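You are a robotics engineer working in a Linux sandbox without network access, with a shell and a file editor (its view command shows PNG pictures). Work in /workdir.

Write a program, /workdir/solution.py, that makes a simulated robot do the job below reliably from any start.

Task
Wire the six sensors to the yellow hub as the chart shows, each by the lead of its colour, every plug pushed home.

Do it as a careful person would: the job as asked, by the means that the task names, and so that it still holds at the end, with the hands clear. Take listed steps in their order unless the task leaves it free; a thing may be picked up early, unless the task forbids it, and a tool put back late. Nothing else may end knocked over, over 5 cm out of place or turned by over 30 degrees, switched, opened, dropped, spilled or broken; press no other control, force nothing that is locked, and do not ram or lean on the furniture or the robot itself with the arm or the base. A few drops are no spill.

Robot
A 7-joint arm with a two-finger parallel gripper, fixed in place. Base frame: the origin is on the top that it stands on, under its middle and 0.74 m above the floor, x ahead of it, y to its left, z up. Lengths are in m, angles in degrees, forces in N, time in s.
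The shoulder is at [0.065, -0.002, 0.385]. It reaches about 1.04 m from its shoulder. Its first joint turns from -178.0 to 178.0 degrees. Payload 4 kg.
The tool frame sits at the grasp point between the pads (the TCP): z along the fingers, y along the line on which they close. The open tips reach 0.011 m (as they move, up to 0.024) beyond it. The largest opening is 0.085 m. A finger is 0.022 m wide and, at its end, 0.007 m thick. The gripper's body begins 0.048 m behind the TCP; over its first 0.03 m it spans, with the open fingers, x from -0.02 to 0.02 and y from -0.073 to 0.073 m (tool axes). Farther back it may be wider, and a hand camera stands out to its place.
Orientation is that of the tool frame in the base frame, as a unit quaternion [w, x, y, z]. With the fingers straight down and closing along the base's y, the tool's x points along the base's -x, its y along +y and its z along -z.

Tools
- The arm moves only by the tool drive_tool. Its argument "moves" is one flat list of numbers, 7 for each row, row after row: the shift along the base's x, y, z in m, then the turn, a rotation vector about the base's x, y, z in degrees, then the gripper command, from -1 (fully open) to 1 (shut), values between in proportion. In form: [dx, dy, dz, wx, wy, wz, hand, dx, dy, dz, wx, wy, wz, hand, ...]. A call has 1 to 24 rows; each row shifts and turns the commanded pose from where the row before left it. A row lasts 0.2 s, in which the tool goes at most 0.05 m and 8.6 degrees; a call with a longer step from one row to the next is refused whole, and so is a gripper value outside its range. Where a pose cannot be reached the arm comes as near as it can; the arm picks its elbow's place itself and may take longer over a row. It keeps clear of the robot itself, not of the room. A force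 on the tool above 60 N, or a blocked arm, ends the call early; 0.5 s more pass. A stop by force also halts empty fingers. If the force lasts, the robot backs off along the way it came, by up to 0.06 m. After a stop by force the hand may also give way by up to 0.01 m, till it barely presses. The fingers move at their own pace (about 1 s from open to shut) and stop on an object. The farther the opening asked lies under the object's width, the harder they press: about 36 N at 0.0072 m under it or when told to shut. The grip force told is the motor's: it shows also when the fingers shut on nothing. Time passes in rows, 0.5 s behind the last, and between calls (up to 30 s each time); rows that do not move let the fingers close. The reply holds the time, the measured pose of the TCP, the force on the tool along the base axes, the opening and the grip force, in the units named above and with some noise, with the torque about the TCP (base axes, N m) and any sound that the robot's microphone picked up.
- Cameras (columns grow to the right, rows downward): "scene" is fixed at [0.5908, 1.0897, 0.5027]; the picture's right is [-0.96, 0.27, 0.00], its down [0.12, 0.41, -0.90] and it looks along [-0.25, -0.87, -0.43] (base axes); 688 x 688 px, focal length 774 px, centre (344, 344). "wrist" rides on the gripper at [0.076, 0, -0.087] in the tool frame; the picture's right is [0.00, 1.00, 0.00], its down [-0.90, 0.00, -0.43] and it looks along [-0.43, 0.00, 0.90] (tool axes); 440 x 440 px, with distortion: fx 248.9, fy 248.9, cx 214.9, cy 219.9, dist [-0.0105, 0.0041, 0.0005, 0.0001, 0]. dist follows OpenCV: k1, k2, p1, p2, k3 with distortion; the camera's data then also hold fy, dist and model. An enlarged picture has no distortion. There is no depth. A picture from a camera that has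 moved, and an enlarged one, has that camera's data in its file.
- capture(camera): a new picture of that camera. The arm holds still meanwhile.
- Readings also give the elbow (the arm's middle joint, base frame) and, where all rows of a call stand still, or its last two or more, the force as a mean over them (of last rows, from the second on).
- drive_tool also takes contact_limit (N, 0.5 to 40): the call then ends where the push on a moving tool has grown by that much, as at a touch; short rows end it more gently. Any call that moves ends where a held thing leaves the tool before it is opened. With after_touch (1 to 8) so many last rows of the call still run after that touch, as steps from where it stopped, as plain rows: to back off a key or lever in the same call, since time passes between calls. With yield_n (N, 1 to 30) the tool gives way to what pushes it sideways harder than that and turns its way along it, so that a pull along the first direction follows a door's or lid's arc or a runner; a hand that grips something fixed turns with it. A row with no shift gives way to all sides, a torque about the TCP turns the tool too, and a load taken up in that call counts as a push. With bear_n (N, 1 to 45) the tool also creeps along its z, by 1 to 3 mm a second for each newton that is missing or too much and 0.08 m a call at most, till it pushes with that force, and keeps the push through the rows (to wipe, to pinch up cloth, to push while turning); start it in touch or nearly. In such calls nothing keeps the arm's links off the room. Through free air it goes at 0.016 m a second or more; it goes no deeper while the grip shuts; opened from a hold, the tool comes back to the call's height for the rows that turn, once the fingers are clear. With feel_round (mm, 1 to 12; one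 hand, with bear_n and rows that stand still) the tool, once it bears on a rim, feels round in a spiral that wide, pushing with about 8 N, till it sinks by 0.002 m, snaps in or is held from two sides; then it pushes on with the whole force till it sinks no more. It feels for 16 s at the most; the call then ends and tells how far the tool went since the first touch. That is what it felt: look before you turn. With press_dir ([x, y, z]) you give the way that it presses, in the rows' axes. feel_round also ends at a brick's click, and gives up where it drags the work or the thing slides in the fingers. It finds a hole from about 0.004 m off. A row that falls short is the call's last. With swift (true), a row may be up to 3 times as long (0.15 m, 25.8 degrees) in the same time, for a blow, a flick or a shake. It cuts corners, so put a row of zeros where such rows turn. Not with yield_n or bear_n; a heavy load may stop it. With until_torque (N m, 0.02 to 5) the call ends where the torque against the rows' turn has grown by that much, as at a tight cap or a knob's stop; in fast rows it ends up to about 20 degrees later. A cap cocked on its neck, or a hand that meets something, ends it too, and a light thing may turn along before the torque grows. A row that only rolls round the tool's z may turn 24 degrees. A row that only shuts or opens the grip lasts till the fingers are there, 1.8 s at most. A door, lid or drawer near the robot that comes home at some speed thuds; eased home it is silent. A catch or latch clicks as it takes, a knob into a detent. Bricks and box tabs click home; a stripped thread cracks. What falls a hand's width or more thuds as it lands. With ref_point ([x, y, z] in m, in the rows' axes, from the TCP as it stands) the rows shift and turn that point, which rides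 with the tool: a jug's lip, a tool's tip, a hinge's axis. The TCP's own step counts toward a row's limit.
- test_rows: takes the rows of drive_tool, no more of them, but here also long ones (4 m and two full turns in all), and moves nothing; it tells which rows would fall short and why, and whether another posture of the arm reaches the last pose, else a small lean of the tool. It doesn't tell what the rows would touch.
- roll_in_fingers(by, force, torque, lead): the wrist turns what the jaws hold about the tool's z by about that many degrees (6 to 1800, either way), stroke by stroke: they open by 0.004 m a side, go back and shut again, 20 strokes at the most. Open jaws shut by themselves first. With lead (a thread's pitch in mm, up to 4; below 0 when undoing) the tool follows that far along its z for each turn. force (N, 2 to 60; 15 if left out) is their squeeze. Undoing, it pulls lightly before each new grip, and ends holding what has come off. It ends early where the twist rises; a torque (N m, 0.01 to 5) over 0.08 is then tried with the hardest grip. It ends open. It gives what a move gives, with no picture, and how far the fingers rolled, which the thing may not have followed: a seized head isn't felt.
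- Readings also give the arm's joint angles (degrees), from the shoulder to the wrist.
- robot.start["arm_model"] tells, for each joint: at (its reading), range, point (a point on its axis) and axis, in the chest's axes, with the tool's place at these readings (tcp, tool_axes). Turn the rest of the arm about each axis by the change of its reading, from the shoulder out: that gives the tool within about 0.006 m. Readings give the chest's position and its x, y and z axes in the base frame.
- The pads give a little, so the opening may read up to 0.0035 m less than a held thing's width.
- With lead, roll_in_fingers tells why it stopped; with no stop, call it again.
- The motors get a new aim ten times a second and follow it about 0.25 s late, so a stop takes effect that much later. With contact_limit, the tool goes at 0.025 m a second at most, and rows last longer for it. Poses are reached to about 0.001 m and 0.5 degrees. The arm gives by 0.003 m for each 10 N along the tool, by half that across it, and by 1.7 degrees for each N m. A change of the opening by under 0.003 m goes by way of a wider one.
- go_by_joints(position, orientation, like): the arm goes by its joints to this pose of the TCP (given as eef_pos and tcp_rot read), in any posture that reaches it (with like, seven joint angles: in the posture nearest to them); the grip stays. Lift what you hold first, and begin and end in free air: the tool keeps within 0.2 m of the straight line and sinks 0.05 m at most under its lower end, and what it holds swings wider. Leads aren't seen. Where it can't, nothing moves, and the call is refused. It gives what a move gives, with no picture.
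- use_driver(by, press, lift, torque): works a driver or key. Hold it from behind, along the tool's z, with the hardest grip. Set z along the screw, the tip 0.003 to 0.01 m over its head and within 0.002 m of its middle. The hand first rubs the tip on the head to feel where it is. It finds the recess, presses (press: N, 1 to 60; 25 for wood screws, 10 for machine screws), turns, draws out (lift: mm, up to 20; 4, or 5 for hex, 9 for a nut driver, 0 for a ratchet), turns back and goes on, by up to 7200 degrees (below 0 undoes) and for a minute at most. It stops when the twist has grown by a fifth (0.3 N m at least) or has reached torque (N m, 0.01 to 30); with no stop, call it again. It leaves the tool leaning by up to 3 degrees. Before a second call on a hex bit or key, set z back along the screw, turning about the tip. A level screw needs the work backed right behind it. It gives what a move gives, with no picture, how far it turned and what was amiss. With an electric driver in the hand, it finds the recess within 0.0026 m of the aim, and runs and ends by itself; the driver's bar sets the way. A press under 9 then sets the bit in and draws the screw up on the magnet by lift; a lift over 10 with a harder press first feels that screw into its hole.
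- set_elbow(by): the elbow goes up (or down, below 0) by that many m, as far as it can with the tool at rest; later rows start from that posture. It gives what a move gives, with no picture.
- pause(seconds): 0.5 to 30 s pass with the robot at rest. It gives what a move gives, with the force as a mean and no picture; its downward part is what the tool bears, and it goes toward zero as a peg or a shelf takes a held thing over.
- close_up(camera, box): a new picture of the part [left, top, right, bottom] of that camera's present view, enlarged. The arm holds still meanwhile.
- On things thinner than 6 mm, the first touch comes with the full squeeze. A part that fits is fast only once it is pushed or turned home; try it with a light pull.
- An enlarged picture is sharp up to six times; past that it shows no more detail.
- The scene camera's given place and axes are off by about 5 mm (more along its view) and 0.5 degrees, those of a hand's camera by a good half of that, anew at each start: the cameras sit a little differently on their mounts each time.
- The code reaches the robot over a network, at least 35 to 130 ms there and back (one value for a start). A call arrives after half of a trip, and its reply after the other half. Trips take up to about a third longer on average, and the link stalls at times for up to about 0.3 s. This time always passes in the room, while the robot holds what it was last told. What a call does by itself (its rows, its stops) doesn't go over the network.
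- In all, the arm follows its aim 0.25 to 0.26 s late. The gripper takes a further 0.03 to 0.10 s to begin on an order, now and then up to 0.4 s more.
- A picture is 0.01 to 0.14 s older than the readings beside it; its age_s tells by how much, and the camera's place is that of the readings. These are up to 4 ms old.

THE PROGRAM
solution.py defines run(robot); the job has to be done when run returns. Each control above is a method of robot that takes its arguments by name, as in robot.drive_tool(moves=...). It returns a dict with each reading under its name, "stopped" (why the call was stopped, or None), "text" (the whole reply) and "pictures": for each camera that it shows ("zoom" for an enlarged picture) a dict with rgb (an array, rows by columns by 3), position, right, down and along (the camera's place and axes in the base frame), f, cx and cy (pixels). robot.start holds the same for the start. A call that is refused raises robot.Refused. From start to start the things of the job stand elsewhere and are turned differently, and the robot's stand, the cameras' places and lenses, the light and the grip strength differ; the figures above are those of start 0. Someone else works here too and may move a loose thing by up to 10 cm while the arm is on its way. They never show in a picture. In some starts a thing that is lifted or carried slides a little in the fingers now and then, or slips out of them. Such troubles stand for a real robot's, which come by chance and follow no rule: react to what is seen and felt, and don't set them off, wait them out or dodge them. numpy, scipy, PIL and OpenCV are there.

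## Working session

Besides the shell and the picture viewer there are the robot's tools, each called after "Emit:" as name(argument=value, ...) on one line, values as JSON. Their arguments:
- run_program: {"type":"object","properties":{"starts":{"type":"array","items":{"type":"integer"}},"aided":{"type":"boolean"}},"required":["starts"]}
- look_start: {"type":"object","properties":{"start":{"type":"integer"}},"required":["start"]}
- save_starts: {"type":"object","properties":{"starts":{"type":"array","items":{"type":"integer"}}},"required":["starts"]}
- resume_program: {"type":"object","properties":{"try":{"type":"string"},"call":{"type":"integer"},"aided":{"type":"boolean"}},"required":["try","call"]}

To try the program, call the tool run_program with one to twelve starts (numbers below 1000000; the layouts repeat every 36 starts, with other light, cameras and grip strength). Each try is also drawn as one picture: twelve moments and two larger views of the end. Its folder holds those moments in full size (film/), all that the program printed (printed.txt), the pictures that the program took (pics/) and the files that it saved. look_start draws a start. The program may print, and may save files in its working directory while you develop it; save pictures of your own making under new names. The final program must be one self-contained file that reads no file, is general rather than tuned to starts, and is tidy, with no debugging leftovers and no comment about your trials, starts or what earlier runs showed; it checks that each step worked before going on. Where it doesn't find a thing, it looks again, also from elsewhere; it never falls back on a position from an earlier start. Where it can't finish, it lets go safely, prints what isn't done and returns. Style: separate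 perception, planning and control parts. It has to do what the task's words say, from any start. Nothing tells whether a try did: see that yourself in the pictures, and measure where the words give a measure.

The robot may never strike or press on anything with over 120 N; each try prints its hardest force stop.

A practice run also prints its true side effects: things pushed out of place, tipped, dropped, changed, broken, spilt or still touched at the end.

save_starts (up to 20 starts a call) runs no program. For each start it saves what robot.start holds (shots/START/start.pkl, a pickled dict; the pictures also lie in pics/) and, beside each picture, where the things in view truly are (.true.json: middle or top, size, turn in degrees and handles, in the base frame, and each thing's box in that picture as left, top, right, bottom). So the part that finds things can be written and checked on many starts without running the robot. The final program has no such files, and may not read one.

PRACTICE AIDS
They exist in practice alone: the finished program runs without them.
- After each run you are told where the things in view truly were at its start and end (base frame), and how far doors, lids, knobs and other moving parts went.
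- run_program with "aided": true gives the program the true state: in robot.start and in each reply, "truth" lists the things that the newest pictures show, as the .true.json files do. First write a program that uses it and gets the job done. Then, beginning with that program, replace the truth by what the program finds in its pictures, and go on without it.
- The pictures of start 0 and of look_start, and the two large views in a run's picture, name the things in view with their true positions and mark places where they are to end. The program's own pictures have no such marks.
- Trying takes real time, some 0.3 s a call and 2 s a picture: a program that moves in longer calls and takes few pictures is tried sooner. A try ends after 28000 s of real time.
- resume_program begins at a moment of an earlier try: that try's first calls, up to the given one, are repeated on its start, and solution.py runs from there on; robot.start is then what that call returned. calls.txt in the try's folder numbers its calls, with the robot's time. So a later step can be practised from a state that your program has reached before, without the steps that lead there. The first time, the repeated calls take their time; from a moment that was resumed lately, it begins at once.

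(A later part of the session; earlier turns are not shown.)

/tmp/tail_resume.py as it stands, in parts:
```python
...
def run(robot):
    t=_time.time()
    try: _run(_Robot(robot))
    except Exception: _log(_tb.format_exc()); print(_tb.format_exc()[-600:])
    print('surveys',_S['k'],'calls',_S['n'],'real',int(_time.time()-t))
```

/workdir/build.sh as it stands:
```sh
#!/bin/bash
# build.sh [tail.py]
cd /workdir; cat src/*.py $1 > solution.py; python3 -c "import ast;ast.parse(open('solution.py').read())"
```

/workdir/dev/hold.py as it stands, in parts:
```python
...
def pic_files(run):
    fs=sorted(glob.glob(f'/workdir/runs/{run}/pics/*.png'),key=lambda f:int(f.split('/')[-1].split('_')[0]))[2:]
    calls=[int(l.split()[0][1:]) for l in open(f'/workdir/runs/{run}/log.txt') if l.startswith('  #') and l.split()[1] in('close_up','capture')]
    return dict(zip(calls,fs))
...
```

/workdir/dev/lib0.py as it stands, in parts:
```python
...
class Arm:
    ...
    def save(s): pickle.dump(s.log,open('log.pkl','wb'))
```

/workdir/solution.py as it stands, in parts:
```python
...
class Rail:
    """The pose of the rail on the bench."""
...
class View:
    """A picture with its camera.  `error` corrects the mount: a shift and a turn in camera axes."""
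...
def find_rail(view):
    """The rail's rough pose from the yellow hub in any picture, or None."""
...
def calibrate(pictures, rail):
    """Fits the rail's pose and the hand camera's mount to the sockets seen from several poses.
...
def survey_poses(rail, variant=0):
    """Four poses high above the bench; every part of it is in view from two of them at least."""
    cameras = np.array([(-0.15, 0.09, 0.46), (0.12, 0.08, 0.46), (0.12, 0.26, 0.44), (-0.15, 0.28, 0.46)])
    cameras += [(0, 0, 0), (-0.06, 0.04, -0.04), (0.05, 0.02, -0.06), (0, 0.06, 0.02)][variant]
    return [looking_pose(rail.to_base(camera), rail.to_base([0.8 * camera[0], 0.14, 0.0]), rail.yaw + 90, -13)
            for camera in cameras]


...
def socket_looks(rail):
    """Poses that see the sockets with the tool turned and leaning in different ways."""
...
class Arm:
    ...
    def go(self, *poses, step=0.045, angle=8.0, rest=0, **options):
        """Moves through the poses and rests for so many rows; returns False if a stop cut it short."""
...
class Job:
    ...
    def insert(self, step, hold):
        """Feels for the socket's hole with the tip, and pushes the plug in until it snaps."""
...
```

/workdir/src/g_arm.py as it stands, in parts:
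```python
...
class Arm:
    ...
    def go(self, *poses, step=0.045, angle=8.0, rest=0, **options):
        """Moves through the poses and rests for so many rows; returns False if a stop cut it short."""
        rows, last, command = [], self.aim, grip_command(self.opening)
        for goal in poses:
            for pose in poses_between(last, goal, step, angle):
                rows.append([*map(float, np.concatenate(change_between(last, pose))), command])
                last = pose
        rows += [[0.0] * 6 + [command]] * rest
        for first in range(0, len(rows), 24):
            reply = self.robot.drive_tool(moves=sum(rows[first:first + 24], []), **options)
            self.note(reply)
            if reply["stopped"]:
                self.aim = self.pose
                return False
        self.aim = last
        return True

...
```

```bash
cd /workdir; mkdir -p v; python3 - <<'E'
from PIL import Image,ImageDraw
import glob,os
R='runs/021_start34776/pics/'
ns=[455,463,469,480,489,496,504,516,552,562]
W=400
im=Image.new('RGB',(W*5,W*2))
for i,n in enumerate(ns):
    f=glob.glob(R+f'{n:03d}_*.png')[0]
    a=Image.open(f).convert('RGB'); a.thumbnail((W,W)); ImageDraw.Draw(a).text((4,4),str(n),fill=(255,255,0))
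    im.paste(a,((i%5)*W,(i//5)*W))
im.save('v/a.jpg',quality=88)
E
sed -n 455,560p runs/021_start34776/calls.txt | tr '\n' ';' | sed 's/drive_tool/d/g; s/close_up/Z/g'
```

```text
455 796.4 s d;456 797.2 s d;457 798.0 s d;458 799.9 s d;459 801.9 s d;460 804.0 s d;461 804.1 s Z;462 805.8 s d;463 806.6 s d;464 807.4 s d;465 808.3 s d;466 809.1 s d;467 810.0 s d;468 811.8 s d;469 813.8 s d;470 815.5 s d;471 817.7 s d;472 817.9 s Z;473 819.6 s d;474 820.5 s d;475 821.3 s d;476 822.1 s d;477 823.0 s d;478 824.8 s d;479 826.8 s d;480 828.5 s d;481 830.1 s d;482 832.4 s d;483 841.4 s d;484 843.2 s d;485 844.2 s d;486 846.5 s d;487 854.8 s d;488 856.5 s d;489 856.7 s Z;490 856.9 s Z;491 857.1 s Z;492 859.4 s d;493 859.5 s Z;494 859.8 s Z;495 860.0 s Z;496 861.7 s d;497 861.9 s Z;498 862.1 s Z;499 862.3 s Z;500 864.5 s d;501 864.6 s Z;502 864.8 s Z;503 865.0 s Z;504 878.0 s d;505 878.1 s Z;506 880.1 s d;507 880.2 s Z;508 882.0 s d;509 882.9 s d;510 883.7 s d;511 885.4 s d;512 886.2 s d;513 887.0 s d;514 887.9 s d;515 889.1 s d;516 899.5 s d;517 899.6 s Z;518 901.2 s d;519 902.0 s d;520 902.9 s d;521 904.7 s d;522 906.8 s d;523 907.8 s d;524 908.8 s d;525 911.1 s d;526 918.1 s d;527 919.8 s d;528 919.9 s Z;529 920.1 s Z;530 920.3 s Z;531 922.6 s d;532 922.7 s Z;533 922.9 s Z;534 923.1 s Z;535 925.0 s d;536 925.1 s Z;537 925.4 s Z;538 925.6 s Z;539 927.7 s d;540 927.9 s Z;541 928.1 s Z;542 928.3 s Z;543 942.8 s d;544 942.9 s Z;545 945.2 s d;546 945.4 s Z;547 947.1 s d;548 948.0 s d;549 949.6 s d;550 950.5 s d;551 951.7 s d;552 954.7 s d;553 956.4 s d;554 957.5 s d;555 959.8 s d;556 968.1 s d;557 972.8 s d;558 973.7 s set_elbow;559 973.9 s Z;560 974.1 s Z;
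```

View /workdir/v/a.jpg

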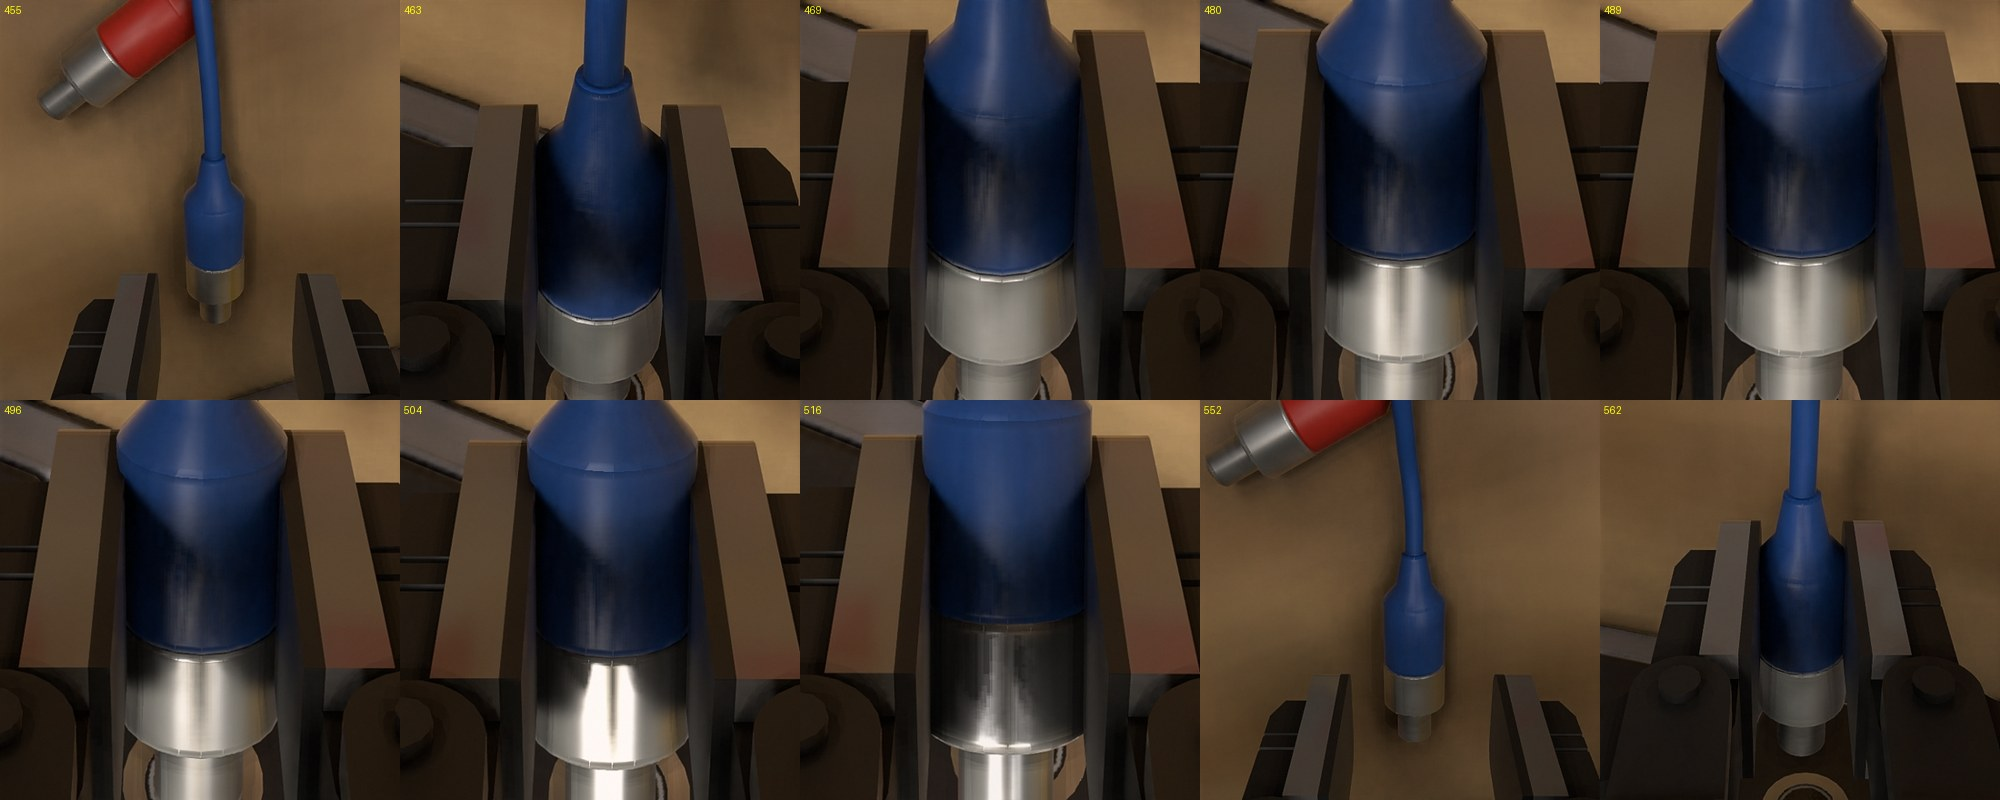

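```bash
cd /workdir; python3 - <<'E'
from PIL import Image,ImageDraw
import glob,os
runs=sorted(glob.glob('runs/021_start*'))
W=200
im=Image.new('RGB',(W*8,W*6))
for i,R in enumerate(runs):
    fs=sorted(glob.glob(R+'/pics/*_zoom.png'),key=lambda f:int(os.path.basename(f).split('_')[0]))[-24:]
    # DEF v0, DEF v1, 456 v0, 456 v1
    for k,j in enumerate((2,5,6,9)):
        a=Image.open(fs[j]).convert('RGB'); a.thumbnail((W,W))
        ImageDraw.Draw(a).text((3,3),R.split('start')[1]+' '+'FF44'[k],fill=(255,255,0))
        im.paste(a,(((i%2)*4+k)*W,(i//2)*W))
im.save('v/a.jpg',quality=88)
E
cat dev/mkresume.py; cat dev/tail.py
```

```text
# mkresume.py RUN : builds solution.py with that try's calibration (for resume_program only)
import sys,pickle,subprocess
d=pickle.load(open(f'/workdir/runs/{sys.argv[1]}/survey01.pkl','rb'))
r={k:float(v) for k,v in d['rail'].items()}
pre=f'''

def measure_rail(arm):
    rail=Rail(**{r}); arm.camera_error=np.array({[float(x) for x in d['err']]})
    arm.go(survey_poses(rail)[0], rest=1)
    return rail
'''
open('/tmp/tail_resume.py','w').write(pre+open('/workdir/dev/tail.py').read())
subprocess.run(['/workdir/build.sh','/tmp/tail_resume.py'])


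# ======================= DEV TAIL =======================
import pickle as _pk, time as _time, traceback as _tb
_LOG=open('log.txt','w')
def _log(*a): print(*a,file=_LOG,flush=True)
_S={'n':0,'rail':None,'k':0}
def _mm(p): return '('+','.join(f'{a*1000:.1f}' for a in (_S['rail'].to_rail(p) if _S['rail'] else p))+')'
def _pp(p): return f"{_mm(p.position)} y{wrapped(p.yaw-(_S['rail'].yaw if _S['rail'] else 0)):.1f} p{p.pitch:.1f} r{p.roll:.1f}"
def _pl(p): return f"mid{np.round(p.middle*1000,1)} tip{np.round(p.tip*1000,1)} tilt{np.degrees(np.arcsin(p.way[2])):.1f} fit{p.misfit*1000:.2f}"
class _Robot:
    def __init__(s,r):
        s.r=r; s.start=r.start; s.Refused=r.Refused
        if 'wrist' not in (r.start.get('pictures') or {}):
            s.start={**r.start,'pictures':{c:r.capture(camera=c)['pictures'][c] for c in ('scene','wrist')}}
    def __getattr__(s,name):
        def call(**k):
            r=getattr(s.r,name)(**k); _S['n']+=1
            if 'eef_pos' in r:
                w,x,y,z=r['tcp_rot']; p=Pose.of(r['eef_pos'],Rotation.from_quat([x,y,z,w]).as_matrix())
                f=np.array(r.get('mean force',r['force'])); f=f@_S['rail'].axes if _S['rail'] else f
                o={a:b for a,b in k.items() if a not in('moves','position','orientation','like')}
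                _log(f"  #{_S['n']} t{r['t']:.0f} {name[:5]} n{len(k.get('moves',[]))//7} {o or ''} {_pp(p)} F{np.round(f,1)} w{r['width']*1000:.1f} j{[int(a) for a in r['joint angles']]} {r.get('heard','')} {r['stopped'] or ''}")
            else: _log(f"  #{_S['n']} {name}")
            return r
        return call
def _wrap(owner,name,before=None,after=None):
    g=globals(); f=getattr(owner,name) if owner else g[name]
    def w(*a,**k):
        if before: before(*a,**k)
        try: r=f(*a,**k)
        except Mishap as e:
            _log('  MISHAP in',name,e); raise
        if after: after(r,*a,**k)
        return r
    setattr(owner,name,w) if owner else g.__setitem__(name,w)
def _jpg(pic):
    d={k:v for k,v in pic.items() if k!='rgb'}; d['png']=cv2.imencode('.png',np.asarray(pic['rgb']))[1]; return d
def _after_rail(r,arm): _S['rail']=r; _log('RAIL',r,arm.camera_error); _S['err']=arm.camera_error
def _after_survey(r,job,*a):
    _S['k']+=1; b=job.bench
    _log(f"SURVEY {_S['k']} call {_S['n']} undone {len(job.undone())} "+' '.join(f"{s}:{depth_short(p,job.rail)*1000:.1f}" for p,s in b.plugs if s))
    _pk.dump(dict(rail=vars(job.rail),err=job.arm.camera_error,gains=job.gains,wiring=job.wiring,call=_S['n'],per=3,
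        leads=[dict(vars(L),ends=[vars(p) for p in L.ends]) for L in b.leads]),open(f"survey{_S['k']:02d}.pkl",'wb'))
def _after_plan(steps,bench,unsure,tried):
    for i,x in enumerate(steps[:3]): _log('STEP' if i==0 else '  alt',_say(x))
def _say(x):
    g=x.grip
    return f"{x.kind} {x.plug.colour} plug{_mm(x.plug.middle)} grip {_pp(g.pose)} rad{g.radius*1000:.1f} o{g.opening*1000:.0f} -> {x.socket or ''} {_pp(x.goal)} cost {x.cost:.1f}"
_wrap(None,'measure_rail',after=_after_rail)
_wrap(None,'read_chart',after=lambda r,*a:_log('CHART',r))
_wrap(Job,'survey',after=_after_survey)
_wrap(None,'plan_steps',after=_after_plan)
_wrap(Job,'refind',after=lambda r,job,p,s:_log(f"  REFIND {_mm(p.middle)}->{_mm(r.middle)} dir {wrapped(bearing(p.way)-job.rail.yaw):.0f}->{wrapped(bearing(r.way)-job.rail.yaw):.0f} tilt {np.degrees(p.way[2]):.1f}->{np.degrees(r.way[2]):.1f} fit {r.misfit*1000:.2f}"))
_wrap(Job,'take',before=lambda job,g:_log('  TAKE',_pp(g.pose),f'o{g.opening*1000:.0f}'))
_wrap(Job,'carry',before=lambda job,s:_log('  CARRY'))
def _after_hold(r,job,h):
    _log('  HOLD was',_pl(h),'| found',_pl(r))
_wrap(Job,'measure_hold',after=_after_hold)
_wrap(Job,'insert',before=lambda job,s,h:_log('  PUSH home',_pp(socket_pose(job.bench,h,s.socket,s.goal.roll))),after=lambda r,job,s,h:_log('  HOME',s.socket,'unsure' if s.socket in job.unsure else ''))
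_wrap(Job,'reseat',before=lambda job,s:_log('  AGAIN',s.socket))
_wrap(Job,'shake_off',before=lambda job,s:_log('  SHAKE'))
_wrap(Job,'put_back',before=lambda job:_log('  PUTBACK'))
_wrap(None,'inspect_socket',after=lambda r,c,rail,s,v:_log('  INSPECT',s,None if r is None else round(r*1000,1)))
_wrap(None,'spot_offset',after=lambda r,*a:_log('  OFFSET',np.round(r*1000,1)))
for _n in ('connect','shift','rake'): _wrap(Job,_n)
_wrap(Job,'withdraw',before=lambda job:_log('  WITHDRAW'))
_run=run
def run(robot):
    t=_time.time()
    try: _run(_Robot(robot))
    except Exception: _log(_tb.format_exc()); print(_tb.format_exc()[-600:])
    print('surveys',_S['k'],'calls',_S['n'],'real',int(_time.time()-t))
```

View /workdir/v/a.jpg

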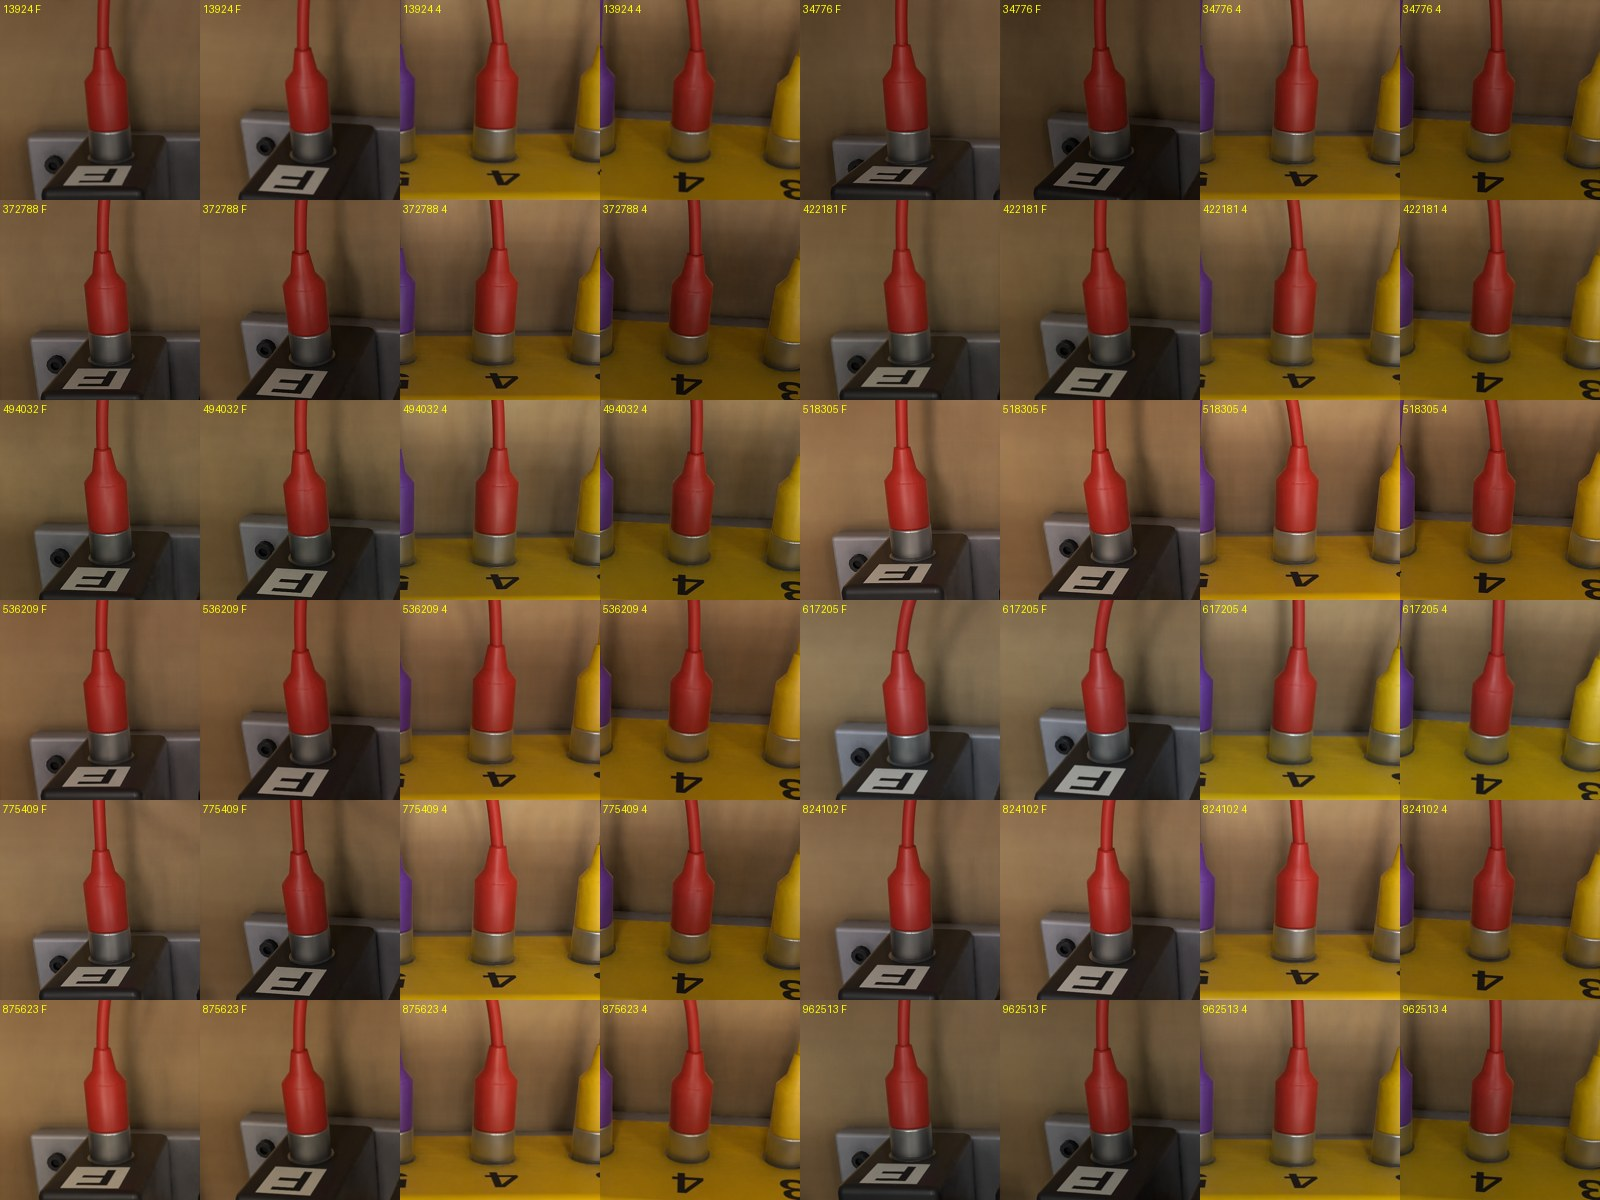

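```bash
cd /workdir; cp solution.py /tmp/solution_021.py; R=runs/021_start34776; ls $R/pics | grep -v zoom | grep png; sed -n 1,24p $R/calls.txt | tr '\n' ';'; echo; sed -n 385,462p $R/calls.txt | tr '\n' ';' | sed 's/drive_tool/d/g; s/close_up/Z/g'; echo; grep -n "def held_plug" -A45 solution.py; grep -n "def socket_pose" -A22 solution.py; grep -n "def centred" -A10 solution.py
```

```text
000_scene.png
000_wrist.png
003_wrist.png
006_wrist.png
009_wrist.png
011_wrist.png
014_wrist.png
016_wrist.png
019_wrist.png
023_wrist.png
025_wrist.png
027_wrist.png
1 1.0 s drive_tool;2 5.0 s go_by_joints;3 5.1 s capture;4 8.1 s drive_tool;5 8.2 s capture;6 11.6 s drive_tool;7 11.7 s capture;8 14.6 s drive_tool;9 14.7 s capture;10 17.6 s drive_tool;11 17.7 s capture;12 21.5 s drive_tool;13 21.7 s capture;14 25.9 s drive_tool;15 26.0 s capture;16 33.6 s drive_tool;17 34.5 s drive_tool;18 34.6 s capture;19 37.0 s drive_tool;20 37.2 s capture;21 38.5 s drive_tool;22 38.6 s capture;23 41.9 s drive_tool;24 45.8 s set_elbow;
385 684.5 s d;386 685.8 s d;387 691.1 s d;388 692.7 s d;389 693.8 s d;390 696.0 s d;391 704.3 s d;392 706.8 s d;393 707.7 s set_elbow;394 707.8 s Z;395 708.1 s Z;396 708.3 s Z;397 711.2 s d;398 713.0 s set_elbow;399 713.1 s Z;400 713.4 s Z;401 713.6 s Z;402 716.1 s d;403 716.3 s Z;404 716.5 s Z;405 716.7 s Z;406 718.9 s d;407 719.0 s Z;408 719.2 s Z;409 719.5 s Z;410 732.9 s d;411 733.0 s Z;412 734.9 s d;413 735.1 s Z;414 737.0 s d;415 737.8 s d;416 739.5 s d;417 740.3 s d;418 741.1 s d;419 742.4 s d;420 752.7 s d;421 752.9 s Z;422 754.4 s d;423 755.2 s d;424 757.1 s d;425 759.1 s d;426 761.2 s d;427 761.3 s Z;428 762.9 s d;429 763.8 s d;430 764.6 s d;431 765.5 s d;432 766.3 s d;433 767.1 s d;434 769.0 s d;435 771.0 s d;436 773.0 s d;437 773.2 s Z;438 774.9 s d;439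 775.8 s d;440 776.6 s d;441 777.4 s d;442 778.4 s d;443 780.2 s d;444 782.2 s d;445 784.3 s d;446 784.4 s Z;447 786.2 s d;448 787.0 s d;449 787.8 s d;450 789.7 s d;451 791.7 s d;452 793.8 s d;453 793.9 s Z;454 795.5 s d;455 796.4 s d;456 797.2 s d;457 798.0 s d;458 799.9 s d;459 801.9 s d;460 804.0 s d;461 804.1 s Z;462 805.8 s d;
602:def held_plug(expected, view, up):
603-    """The plug between the fingers: as expected but for a small play sideways, unless it has clearly slid."""
604-    unmoved = fit_edges(expected, view, [0.001, 0.001, 0.0004, 0.02, 0.008], up)
605-    for spread in ([0.004, 0.001, 0.002, 0.02, 0.1], [0.007, 0.001, 0.003, 0.02, 0.25]):
606-        slid = fit_edges(expected, view, spread, up)
607-        if slid.misfit < min(unmoved.misfit - 0.05, 0.35):
608-            return slid
609-        if unmoved.misfit < 0.4:
610-            return unmoved
611-    return expected
612-
613-
614-def metal_share(plug, sights):
615-    """How much of the nut and the tip looks like bare metal."""
616-    points = plug.back(np.linspace(0.003, NUT_END - 0.003, 9))
617-    shares = np.concatenate([sight.view.sample(sight.blue_share, points) for sight in sights])
618-    return np.sum(np.abs(shares - 1 / 3) < 0.055) / max(np.sum(shares > 0), 1)
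619-
620-
621-def sights_of(point, stations):
622-    """Of each station the sight that shows the point best, if any does."""
623-    def shows(sight):
624-        return sight.view.shows(point, margin=20) and not sight.view.sample(np.uint8(sight.hidden), point)
625-
626-    def off_centre(sight):
627-        return np.linalg.norm(sight.view.project(point) - len(sight.view.rgb) / 2)
628-
629-    return [min(filter(shows, sights), key=off_centre) for sights in stations if any(map(shows, sights))]
630-
631-
632-def without_worst(plug, sights):
633-    """The sights but the one that agrees least with the plug, which another lead may cover there."""
634-    return sorted(sights, key=lambda sight: np.fmin(np.abs(outline_misses(plug, [sight])), 0.004).mean())[:-1]
635-
636-
637-def plug_at_boot(colour, boot, sights):
638-    """The plug that best fits a thick spot of a lead."""
639-    def lack_of_metal(plug):
640-        return 0.002 * max(0.0, 0.5 - metal_share(plug, sights))
641-
642-    def misfit(plug):
643-        return np.fmin(np.abs(outline_misses(plug, sights)), 0.004).mean() + lack_of_metal(plug)
644-
645-    guesses = [Plug(colour, boot + ahead * heading(angle), heading(angle))
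646-               for angle in range(0, 360, 15) for ahead in (0.029, 0.034, 0.039)]
647-    plug = fit_plug(min(guesses, key=misfit), sights, [0.01, 0.01, 0.01, 0.5, 0.3])
1170:def socket_pose(bench, hold, socket, roll):
1171-    """The tool pose in which the held plug (given in the tool frame) is home in the socket."""
1172-    flipped, pitch = hold.way[0] > 0, np.degrees(np.arctan(-hold.way[2] / hold.way[0]))
1173-    pose = Pose(np.zeros(3), bench.rail.yaw + 90 + 180 * flipped, pitch, roll)
1174-    return pose.moved(home_plug(hold.colour, bench.rail, socket).tip - pose.axes @ hold.tip)
1175-
1176-
1177-def socket_roll(bench, hold, socket):
1178-    """The least roll about the plug's axis at which the socket is in reach, or None."""
1179-    for roll in sorted(range(-36, 37, 4), key=abs):
1180-        home = socket_pose(bench, hold, socket, roll)
1181-        before = home.moved(bench.rail.outward * 0.025)
1182-        if all(map(reachable, (before, before.moved(0.06 * UP)))) and bench.fits(home, RELEASE_OPENING, socket):
1183-            return roll
1184-    return None
1185-
1186-
1187-def swing_between(start, end):
1188-    """How far the tool turns about the vertical on its way between the poses."""
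1189-    first, last = (wrist_turn(pose) + bearing(pose.position - SHOULDER) for pose in (start, end))
1190-    return last - first
1191-
1192-
1145:def centred(hold):
1146-    """A plug, given in the tool frame, as it lies once the pads have shut on it."""
1147-    way = unit(hold.way * [1, 0, 1])
1148-    return replace(hold, tip=hold.middle * [1, 0, 1] + GRIP_BACK * way, way=way)
1149-
1150-
1151-def spot_offset(colour, grip, sights):
1152-    """How far to the side of the grip's spot the lead lies in these sights."""
1153-    offsets = np.outer(np.linspace(-0.008, 0.008, 33), unit(np.cross(UP, grip.way)))
1154-    depths = np.mean([sight.inside(colour, grip.spot + offsets + along * grip.way)
1155-                      for sight in sights for along in (-0.004, 0.0, 0.004)], axis=0)
```

```bash
cd /workdir; cat > dev/mkresume2.py <<'E'
# mkresume2.py RUN : like mkresume, for tries made without the tail (calibrates from the saved pictures)
import sys,glob,json,subprocess,numpy as np
from PIL import Image
sys.path.insert(0,'/workdir')
subprocess.run(['/workdir/build.sh'])
import solution as S
R=f'/workdir/runs/{sys.argv[1]}/pics/'
def pic(f):
    d=json.load(open(f[:-3]+'json')); d['rgb']=np.array(Image.open(f).convert('RGB')); return d
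fs=sorted(glob.glob(R+'*_wrist.png'))
rail=S.find_rail(S.View(pic(fs[1])))
n=len(list(S.socket_looks(rail)))
rail,err,sound=S.calibrate([pic(f) for f in fs[2:2+n]],rail)
print(rail,err,sound)
r={k:float(v) for k,v in vars(rail).items()}
pre=f'''

def measure_rail(arm):
    rail=Rail(**{r}); arm.camera_error=np.array({[float(x) for x in err]})
    arm.go(survey_poses(rail)[0], rest=1)
    return rail
MOST_STEPS={sys.argv[2] if len(sys.argv)>2 else 90}
'''
open('/tmp/tail_resume.py','w').write(pre+open('/workdir/dev/tail.py').read())
subprocess.run(['/workdir/build.sh','/tmp/tail_resume.py'])
E
python3 dev/mkresume2.py 021_start34776 3
```

```text
Rail(x=np.float64(0.4452860838746402), y=np.float64(0.1481580771287946), yaw=np.float64(44.97855107508322)) [-0.0017279   0.00104122 -0.00215696 -0.13025585 -0.09491729 -0.04334145] True
```

Emit:
resume_program(try="021_start34776", call=392)

```text
start 34776: the program ran to its end; ended at 889 s after 114 calls; force stops 1, the hardest at 60 N; side effects: none; picture: runs/022_start34776/film.png
truly, at the start (base frame, m): yellow lead middle [0.361, 0.24, 0.003]; yellow plug middle [0.493, 0.395, 0.008], turned 139.0 degrees; yellow plug middle [0.23, 0.084, 0.008], turned 145.0 degrees; green lead middle [0.368, 0.428, 0.003]; green plug middle [0.507, 0.577, 0.008], turned 132.0 degrees; green plug middle [0.209, 0.302, 0.008], turned 112.0 degrees; purple lead middle [0.535, 0.299, 0.003]; purple plug middle [0.685, 0.437, 0.008], turned 122.0 degrees; purple plug middle [0.382, 0.162, 0.008], turned 124.0 degrees; orange lead middle [0.309, 0.326, 0.003]; orange plug middle [0.463, 0.46, 0.008], turned 128.0 degrees; orange plug middle [0.152, 0.194, 0.008], turned 127.0 degrees; blue lead middle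 [0.353, 0.103, 0.003]; blue plug middle [0.502, 0.242, 0.008], turned 123.0 degrees; blue plug middle [0.205, -0.039, 0.008], turned 127.0 degrees; red lead middle [0.304, 0.173, 0.004]
truly, at the end (base frame, m): yellow lead middle [0.482, 0.327, 0.026]; yellow plug middle [0.629, 0.354, 0.045], turned -8.0 degrees; yellow plug middle [0.448, 0.173, 0.045], turned -127.0 degrees; green lead middle [0.368, 0.428, 0.003]; green plug middle [0.507, 0.577, 0.008], turned 132.0 degrees; green plug middle [0.209, 0.302, 0.008], turned 112.0 degrees; purple lead middle [0.466, 0.344, 0.004]; purple plug middle [0.657, 0.418, 0.008], turned 106.0 degrees; purple plug middle [0.284, 0.254, 0.008], turned 143.0 degrees; orange lead middle [0.308, 0.325, 0.003]; orange plug middle [0.457, 0.466, 0.008], turned 128.0 degrees; orange plug middle [0.152, 0.194, 0.008], turned 127.0 degrees; blue lead middle [0.231, 0.134, 0.015]; blue plug middle [0.363, 0.165, 0.008], turned 152.0 degrees; blue plug middle [0.278, 0.004, 0.044], turned 53.0 degrees; red lead middle [0.389, 0.304, 0.004]
blue lead: the arm was stopped on its way; looking again
Stopped: too many steps have failed.  Not done: green lead to sensor B, green lead to hub port 1, purple lead to sensor C, purple lead to hub port 5, orange lead to sensor D, orange lead to hub port 2, blue lead to hub port 6, red lead to sensor F, red lead to hub port 4.
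surveys 3 calls 112 real 213
```

```bash
cd /workdir; grep -v "close_up\|capture" runs/022_start34776/log.txt | cut -c1-200 | sed -n '8,110p'
```

```text
  #11 t719 drive n7  (114.6,37.7,351.5) y90.1 p-19.8 r2.8 F[-1.1 -0.5 -0.1] w85.3 j[28, 37, 16, 67, -25, 89, 123]  
  #15 t721 drive n5  (116.2,177.3,356.0) y90.2 p2.9 r3.0 F[ 0.4 -0.2  0.4] w85.3 j[59, 30, 19, 76, -6, 77, 94]  
  #19 t724 drive n7  (-143.8,197.3,374.7) y90.2 p4.5 r-3.8 F[-0.   0.8 -0.3] w85.3 j[74, -10, 12, 122, 8, 66, 69]  
SURVEY 1 call 22 undone 10 A:-0.5 3:1.4
STEP connect blue plug(-121.8,63.8,13.0) grip (-121.8,63.8,30.0) y69.1 p0.0 r0.0 rad7.5 o27 -> E (-214.2,26.7,60.8) y90.0 p7.9 r20.0 cost 7.1
  alt shift red plug(263.8,204.7,7.6) grip (220.4,188.5,24.0) y-159.3 p0.0 r0.0 rad2.5 o12 ->  (223.9,148.7,26.0) y-159.3 p0.0 r0.0 cost 10.8
  alt shift red plug(263.8,204.7,7.6) grip (211.6,185.5,24.0) y-161.0 p0.0 r0.0 rad2.5 o17 ->  (228.5,149.3,26.0) y-161.0 p0.0 r0.0 cost 10.8
  #23 t736 drive n8  (-127.7,64.2,147.4) y69.1 p0.1 r0.1 F[ 0.3 -0.3  1.1] w27.0 j[36, 27, 19, 138, -29, 17, 122]  
  #25 t738 drive n6  (-121.8,62.6,78.1) y69.0 p0.1 r-0.1 F[-0.8  0.1 -0.4] w27.0 j[22, 41, 0, 139, -35, 0, 127]  
  REFIND (-121.8,63.8,13.0)->(-121.4,64.2,12.8) dir -111->-111 tilt -7.9->-18.8 fit 0.13
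  TAKE (-121.4,64.2,29.8) y69.4 p0.0 r0.0 o27
  #27 t740 drive n1 {'contact_limit': 12.0} (-120.8,63.3,52.1) y69.5 p0.1 r0.1 F[ 0.2  0.1 -0.2] w27.0 j[19, 46, -4, 138, -34, -5, 126]  
  #28 t741 drive n1 {'contact_limit': 6} (-121.0,64.0,54.8) y69.5 p0.1 r-0.1 F[ 0.1 -0.5 -0.2] w27.0 j[19, 46, -4, 138, -34, -5, 126]  
  #29 t742 drive n5 {'contact_limit': 6.0} (-121.7,64.1,32.1) y69.5 p0.1 r0.1 F[ 0.1  0.2 -0.4] w27.0 j[15, 51, -9, 138, -39, -11, 131]  
  #30 t743 drive n1 {'contact_limit': 6} (-121.7,64.2,30.0) y69.3 p-0.2 r-0.1 F[-0.3  0.3 -0.3] w27.0 j[14, 51, -10, 138, -39, -12, 131]  
  #31 t744 drive n1  (-121.5,64.1,30.1) y69.3 p-0.2 r-0.1 F[ 0.1 -0.2  0.2] w16.3 j[14, 51, -10, 138, -39, -12, 131]  
  CARRY
  #32 t755 drive n15 {'contact_limit': 6.0} (-213.2,58.6,59.6) y90.0 p19.1 r23.9 F[-0.1  0.2  0.2] w16.3 j[64, 57, 29, 137, -18, 13, 114]  
  PUSH home (-213.3,30.0,59.9) y90.0 p19.0 r24.0
  HOLD was mid[ 0.1  0.  17.3] tip[-33.    0.   28.7] tilt19.0 fit0.13 | found mid[-1.1  0.4 17.4] tip[-34.1   0.3  29.1] tilt19.4 fit391.06
  #34 t756 drive n3 {'contact_limit': 12.0} (-213.9,44.8,60.5) y89.9 p19.4 r23.7 F[-0.6  1.2  0.6] w16.3 j[62, 57, 29, 137, -16, 12, 115]  
  #35 t757 drive n1 {'contact_limit': 6} (-213.8,45.6,59.2) y89.8 p19.8 r24.2 F[-0.2 -0.6 -0.3] w16.3 j[63, 57, 29, 137, -17, 12, 115]  
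  #36 t758 drive n1 {'contact_limit': 6} (-213.0,46.5,60.0) y90.0 p19.3 r24.5 F[ 0.1 -0.1 -0.6] w16.3 j[63, 57, 29, 137, -16, 13, 115]  
  #37 t759 drive n1 {'contact_limit': 6} (-213.9,46.0,59.8) y90.0 p19.4 r23.6 F[-0.2  0.2 -0.3] w16.3 j[62, 57, 29, 138, -16, 11, 115]  
  #38 t761 drive n6  (-214.1,39.4,59.8) y90.5 p18.5 r24.5 F[ 0.6 22.1 -1.1] w16.3 j[60, 57, 29, 137, -15, 12, 116]  
  #39 t762 drive n5  (-213.7,62.1,59.3) y90.0 p19.4 r24.3 F[ 0.2  0.4 -0.7] w16.3 j[65, 57, 28, 137, -17, 14, 112]  
  HOLD was mid[-1.1  0.4 17.4] tip[-34.1   0.3  29.1] tilt19.4 fit391.06 | found mid[-1.3  0.5 17.6] tip[-34.2   0.2  29.4] tilt19.8 fit368.55
  #41 t764 drive n4 {'contact_limit': 12.0} (-214.0,46.3,63.0) y90.4 p19.7 r24.1 F[-0.4 -1.1 -1.1] w16.3 j[63, 56, 30, 137, -15, 12, 114]  
  #42 t766 drive n6  (-214.2,39.9,63.2) y90.3 p18.8 r24.2 F[ 0.3 21.4 -1.1] w16.3 j[61, 56, 29, 137, -14, 12, 115]  
  #43 t768 drive n5  (-213.8,62.2,62.8) y89.8 p19.8 r24.1 F[ 0.3  0.3 -0.8] w16.3 j[66, 56, 30, 137, -18, 14, 114]  
  HOLD was mid[-1.3  0.5 17.6] tip[-34.2   0.2  29.4] tilt19.8 fit368.55 | found mid[-1.1  0.7 17.4] tip[-34.1   0.6  29.2] tilt19.6 fit372.05
  #45 t769 drive n4 {'contact_limit': 12.0} (-213.5,45.8,56.8) y89.8 p19.8 r24.1 F[-0.2  0.2  0.1] w16.3 j[63, 58, 29, 137, -17, 12, 115]  
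  #46 t771 drive n6  (-215.1,34.6,57.0) y90.3 p18.9 r24.2 F[ 0.3 10.3 -2.8] w16.3 j[60, 57, 29, 137, -16, 11, 117]  
  #47 t773 drive n7  (-214.4,29.0,58.2) y90.7 p18.0 r24.1 F[ 2.9 28.4  0.7] w16.3 j[58, 57, 29, 137, -15, 11, 118] snap 
  #48 t774 drive n2  (-214.0,29.6,57.6) y90.1 p19.3 r24.1 F[ 0.3  1.7 -0.7] w16.3 j[60, 57, 30, 137, -15, 11, 117]  
  #49 t775 drive n1  (-214.0,29.6,57.6) y90.1 p19.4 r24.0 F[0.1 0.2 0.4] w23.7 j[60, 57, 30, 137, -15, 11, 116]  
  HOME E 
  WITHDRAW
  #50 t778 drive n1 {'contact_limit': 6.0} (-199.5,41.9,92.1) y90.1 p19.4 r24.0 F[-0.4  0.2  0.4] w23.7 j[66, 52, 36, 136, -15, 20, 117]  
  #51 t785 drive n4 {'contact_limit': 5} (-198.9,42.9,259.4) y90.1 p19.4 r24.0 F[-0.6 -0.4  0.3] w45.8 j[87, 25, 62, 130, 5, 52, 110]  
  #52 t788 drive n7  (-143.4,45.9,354.5) y89.8 p-18.4 r-3.6 F[-0.1 -0.2 -0.7] w85.3 j[34, 4, 38, 116, -18, 73, 146]  
  #53 t789 set_e n0 {'by': 0.3} (-143.4,46.1,354.2) y89.7 p-18.6 r-3.5 F[ 0.8  0.5 -0.2] w85.3 j[34, 4, 38, 116, -18, 73, 146]  
  #57 t792 drive n7  (113.6,38.5,351.0) y90.1 p-19.9 r3.4 F[-0.1  0.2  0.6] w85.3 j[35, 39, 30, 67, -32, 93, 128]  
  #58 t793 set_e n0 {'by': 0.3} (113.2,38.4,351.3) y89.9 p-19.9 r3.2 F[0.2 0.1 0.5] w85.3 j[32, 38, 23, 68, -29, 91, 126]  
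  #62 t796 drive n5  (115.4,178.7,356.4) y90.0 p2.8 r3.1 F[ 0.1 -0.1  0.7] w85.3 j[64, 31, 29, 77, -11, 78, 98]  
  #63 t797 set_e n0 {'by': 0.3} (115.5,178.3,356.5) y90.0 p2.8 r3.1 F[ 0.1 -0.2 -0.3] w85.3 j[56, 29, 14, 76, -4, 77, 92]  
  #67 t800 drive n7  (-144.4,195.3,379.2) y89.9 p4.4 r-3.7 F[ 0.4 -0.4 -0.7] w85.3 j[66, -10, 6, 121, 6, 66, 72]  
SURVEY 2 call 70 undone 9 A:-0.9 3:0.9 E:-0.6
STEP shift blue plug(76.4,96.4,8.2) grip (34.0,108.1,25.3) y-15.3 p-8.0 r0.0 rad2.5 o17 ->  (-63.6,118.7,25.3) y-75.3 p-8.0 r0.0 cost 1.4
  alt shift blue plug(76.4,96.4,8.2) grip (27.5,109.5,24.0) y-14.5 p0.0 r0.0 rad2.5 o17 ->  (-102.1,120.8,26.0) y-74.5 p0.0 r0.0 cost 1.5
  alt shift blue plug(76.4,96.4,8.2) grip (19.1,114.3,24.9) y-15.5 p0.0 r-6.0 rad2.5 o12 ->  (-108.8,123.9,26.9) y-75.5 p0.0 r-6.0 cost 2.0
  #71 t813 drive n17  (39.4,157.9,144.6) y-15.2 p-8.0 r0.0 F[ 0.8 -0.1 -0.4] w16.4 j[56, 34, 16, 120, -21, 20, 5]  
  #73 t815 drive n8  (25.7,110.6,73.9) y-15.2 p-8.0 r0.0 F[ 0.7  0.4 -0.3] w16.4 j[41, 44, 4, 122, -23, 5, 15]  
  OFFSET [-0.2  0.4  0. ]
  TAKE (34.1,108.5,25.3) y-15.3 p-8.0 r0.0 o17
  #75 t817 drive n1 {'contact_limit': 12.0} (28.8,110.2,48.0) y-15.2 p-7.8 r0.1 F[ 0.6  0.4 -0.3] w16.4 j[39, 48, 2, 121, -23, 2, 15]  
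  #76 t818 drive n1 {'contact_limit': 6} (31.6,109.6,50.5) y-15.2 p-8.0 r0.0 F[ 0.7 -0.8 -1. ] w16.4 j[39, 48, 3, 121, -23, 2, 15]  
  #77 t820 drive n5 {'contact_limit': 6.0} (34.8,107.8,27.5) y-15.2 p-8.0 r0.0 F[-0.1 -0.5  0.4] w16.4 j[38, 51, 1, 120, -23, 0, 15]  
  #78 t821 drive n1 {'contact_limit': 6} (34.0,107.6,25.5) y-15.2 p-7.8 r0.1 F[ 0.5 -0.4  1.1] w16.4 j[38, 52, 1, 120, -23, 0, 15]  
  #79 t822 drive n1 {'contact_limit': 6} (33.9,108.9,25.3) y-15.2 p-8.0 r0.0 F[-0.1  0.8  0.8] w16.4 j[38, 52, 1, 120, -23, 0, 15]  
  #80 t823 drive n1  (33.9,108.9,25.3) y-15.3 p-8.3 r-0.3 F[0.2 0.1 0.2] w3.8 j[38, 52, 1, 120, -23, -1, 15]  
  #81 t828 drive n10 {'contact_limit': 4.199999999999999} (-63.4,117.4,44.1) y-75.5 p-8.4 r-0.1 F[-0.6 -0.  -1.5] w3.8 j[44, 48, 1, 133, -57, -8, -16]  
  #82 t830 drive n5 {'contact_limit': 3.0} (-62.7,119.0,29.7) y-75.3 p-8.4 r-0.1 F[-0.1  0.6  2.5] w3.8 j[41, 51, -3, 133, -57, -12, -16]  stopped in row 5: the force on the tool changed by as much as
  #83 t831 drive n1  (-62.4,119.0,30.0) y-75.3 p-8.3 r-0.0 F[0.5 0.1 1.5] w17.3 j[41, 51, -3, 133, -57, -12, -16]  
  WITHDRAW
  #84 t833 drive n1 {'contact_limit': 6.0} (-63.8,124.3,69.8) y-75.4 p-8.3 r0.0 F[ 0.8 -0.2 -0.5] w17.5 j[53, 43, 12, 134, -62, 0, -12]  
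  #85 t843 drive n5 {'contact_limit': 5} (-64.9,121.3,261.7) y-75.3 p-8.3 r-0.0 F[ 0.1 -0.6 -0.9] w45.5 j[77, 13, 39, 126, 0, 40, -68]  
  #86 t848 drive n23  (-142.1,49.6,352.4) y89.7 p-18.8 r-3.8 F[-0.4  0.4 -0.4] w85.0 j[108, -28, 85, 117, 10, 68, 106]  
  #87 t851 set_e n0 {'by': 0.3} (-142.1,49.6,352.4) y89.7 p-18.8 r-3.8 F[-0.7 -0.3 -1.2] w85.0 j[117, -7, 115, 117, -10, 69, 136]  
  #91 t854 drive n7  (116.3,40.9,350.6) y89.8 p-19.7 r3.1 F[-0.9  0.4  0.5] w85.0 j[175, -44, 131, 68, 12, 85, 96]  
  #92 t854 set_e n0 {'by': 0.3} (116.1,40.7,350.8) y89.8 p-19.7 r3.1 F[-0.1  0.1  0.7] w85.0 j[175, -44, 131, 68, 12, 85, 96]  
  #96 t857 drive n5  (114.6,110.0,351.1) y89.7 p-8.8 r2.8 F[0.1 0.8 0.1] w85.0 j[175, -56, 92, 77, 47, 93, 60]  
  #97 t858 set_e n0 {'by': 0.3} (114.3,109.9,351.4) y89.7 p-8.7 r2.8 F[ 0.   0.  -0.6] w85.0 j[175, -55, 93, 77, 46, 92, 61]  
  #101 t861 drive n7  (-146.0,129.4,373.8) y89.5 p-7.1 r-4.0 F[-0.1 -0.6  0.4] w85.0 j[129, -44, 53, 123, 31, 80, 47]  
  #102 t864 set_e n0 {'by': 0.3} (-145.9,129.3,374.2) y89.5 p-7.1 r-3.9 F[-0.6 -0.9  0.1] w85.0 j[79, -15, 42, 122, 3, 65, 96]  
SURVEY 3 call 105 undone 9 A:-1.1 3:-0.9 E:-0.6
STEP connect blue plug(-49.5,76.1,7.5) grip (-49.5,76.1,24.6) y108.9 p0.0 r0.0 rad7.5 o27 -> 6 (-95.0,24.4,62.1) y90.0 p0.0 r0.0 cost -3.0
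  alt connect green plug(-50.5,272.8,7.5) grip (-50.5,272.8,24.6) y-14.5 p0.0 r0.0 rad7.5 o27 -> 1 (95.0,24.4,62.1) y90.0 p0.0 r0.0 cost 8.6
  alt connect green plug(338.4,257.8,7.5) grip (336.2,257.7,26.6) y4.1 p-15.0 r0.0 rad7.5 o27 -> B (220.0,26.5,64.1) y-90.0 p-15.0 r0.0 cost 10.0
  #106 t877 drive n9  (-3.3,23.0,141.7) y108.5 p-11.5 r-0.2 F[-0.8 -0.8  0.6] w27.5 j[30, 40, 19, 107, -29, 46, 161]  
  #108 t879 drive n8  (-50.9,7.6,110.5) y108.5 p-11.5 r-0.1 F[0.1 0.  3.3] w27.5 j[14, 41, 3, 114, -16, 34, 155]  stopped in row 7: the force on the tool passed its limit at 60 N (the readings are fro
  MISHAP in connect the arm was stopped on its way
  WITHDRAW
  #109 t881 drive n1 {'contact_limit': 6.0} (-48.8,-0.9,148.7) y108.5 p-11.5 r-0.2 F[ 0.6 -0.1  0.7] w27.5 j[14, 36, 3, 112, -14, 40, 154]  
  #110 t886 drive n3 {'contact_limit': 5} (-49.5,-0.5,260.5) y108.5 p-11.4 r-0.3 F[-0.1  0.7  0.5] w45.4 j[15, 24, 5, 106, -11, 59, 149]  
  WITHDRAW
  #111 t888 drive n1 {'contact_limit': 6.0} (-47.2,-7.6,298.6) y108.5 p-11.4 r-0.3 F[0.4 0.1 0.1] w45.4 j[15, 21, 5, 101, -10, 66, 148]  
  #112 t889 drive n1 {'contact_limit': 5} (-47.3,-7.4,298.3) y108.5 p-11.5 r-0.2 F[-0.3 -0.2 -0. ] w45.4 j[15, 21, 5, 101, -10, 66, 148]  
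```

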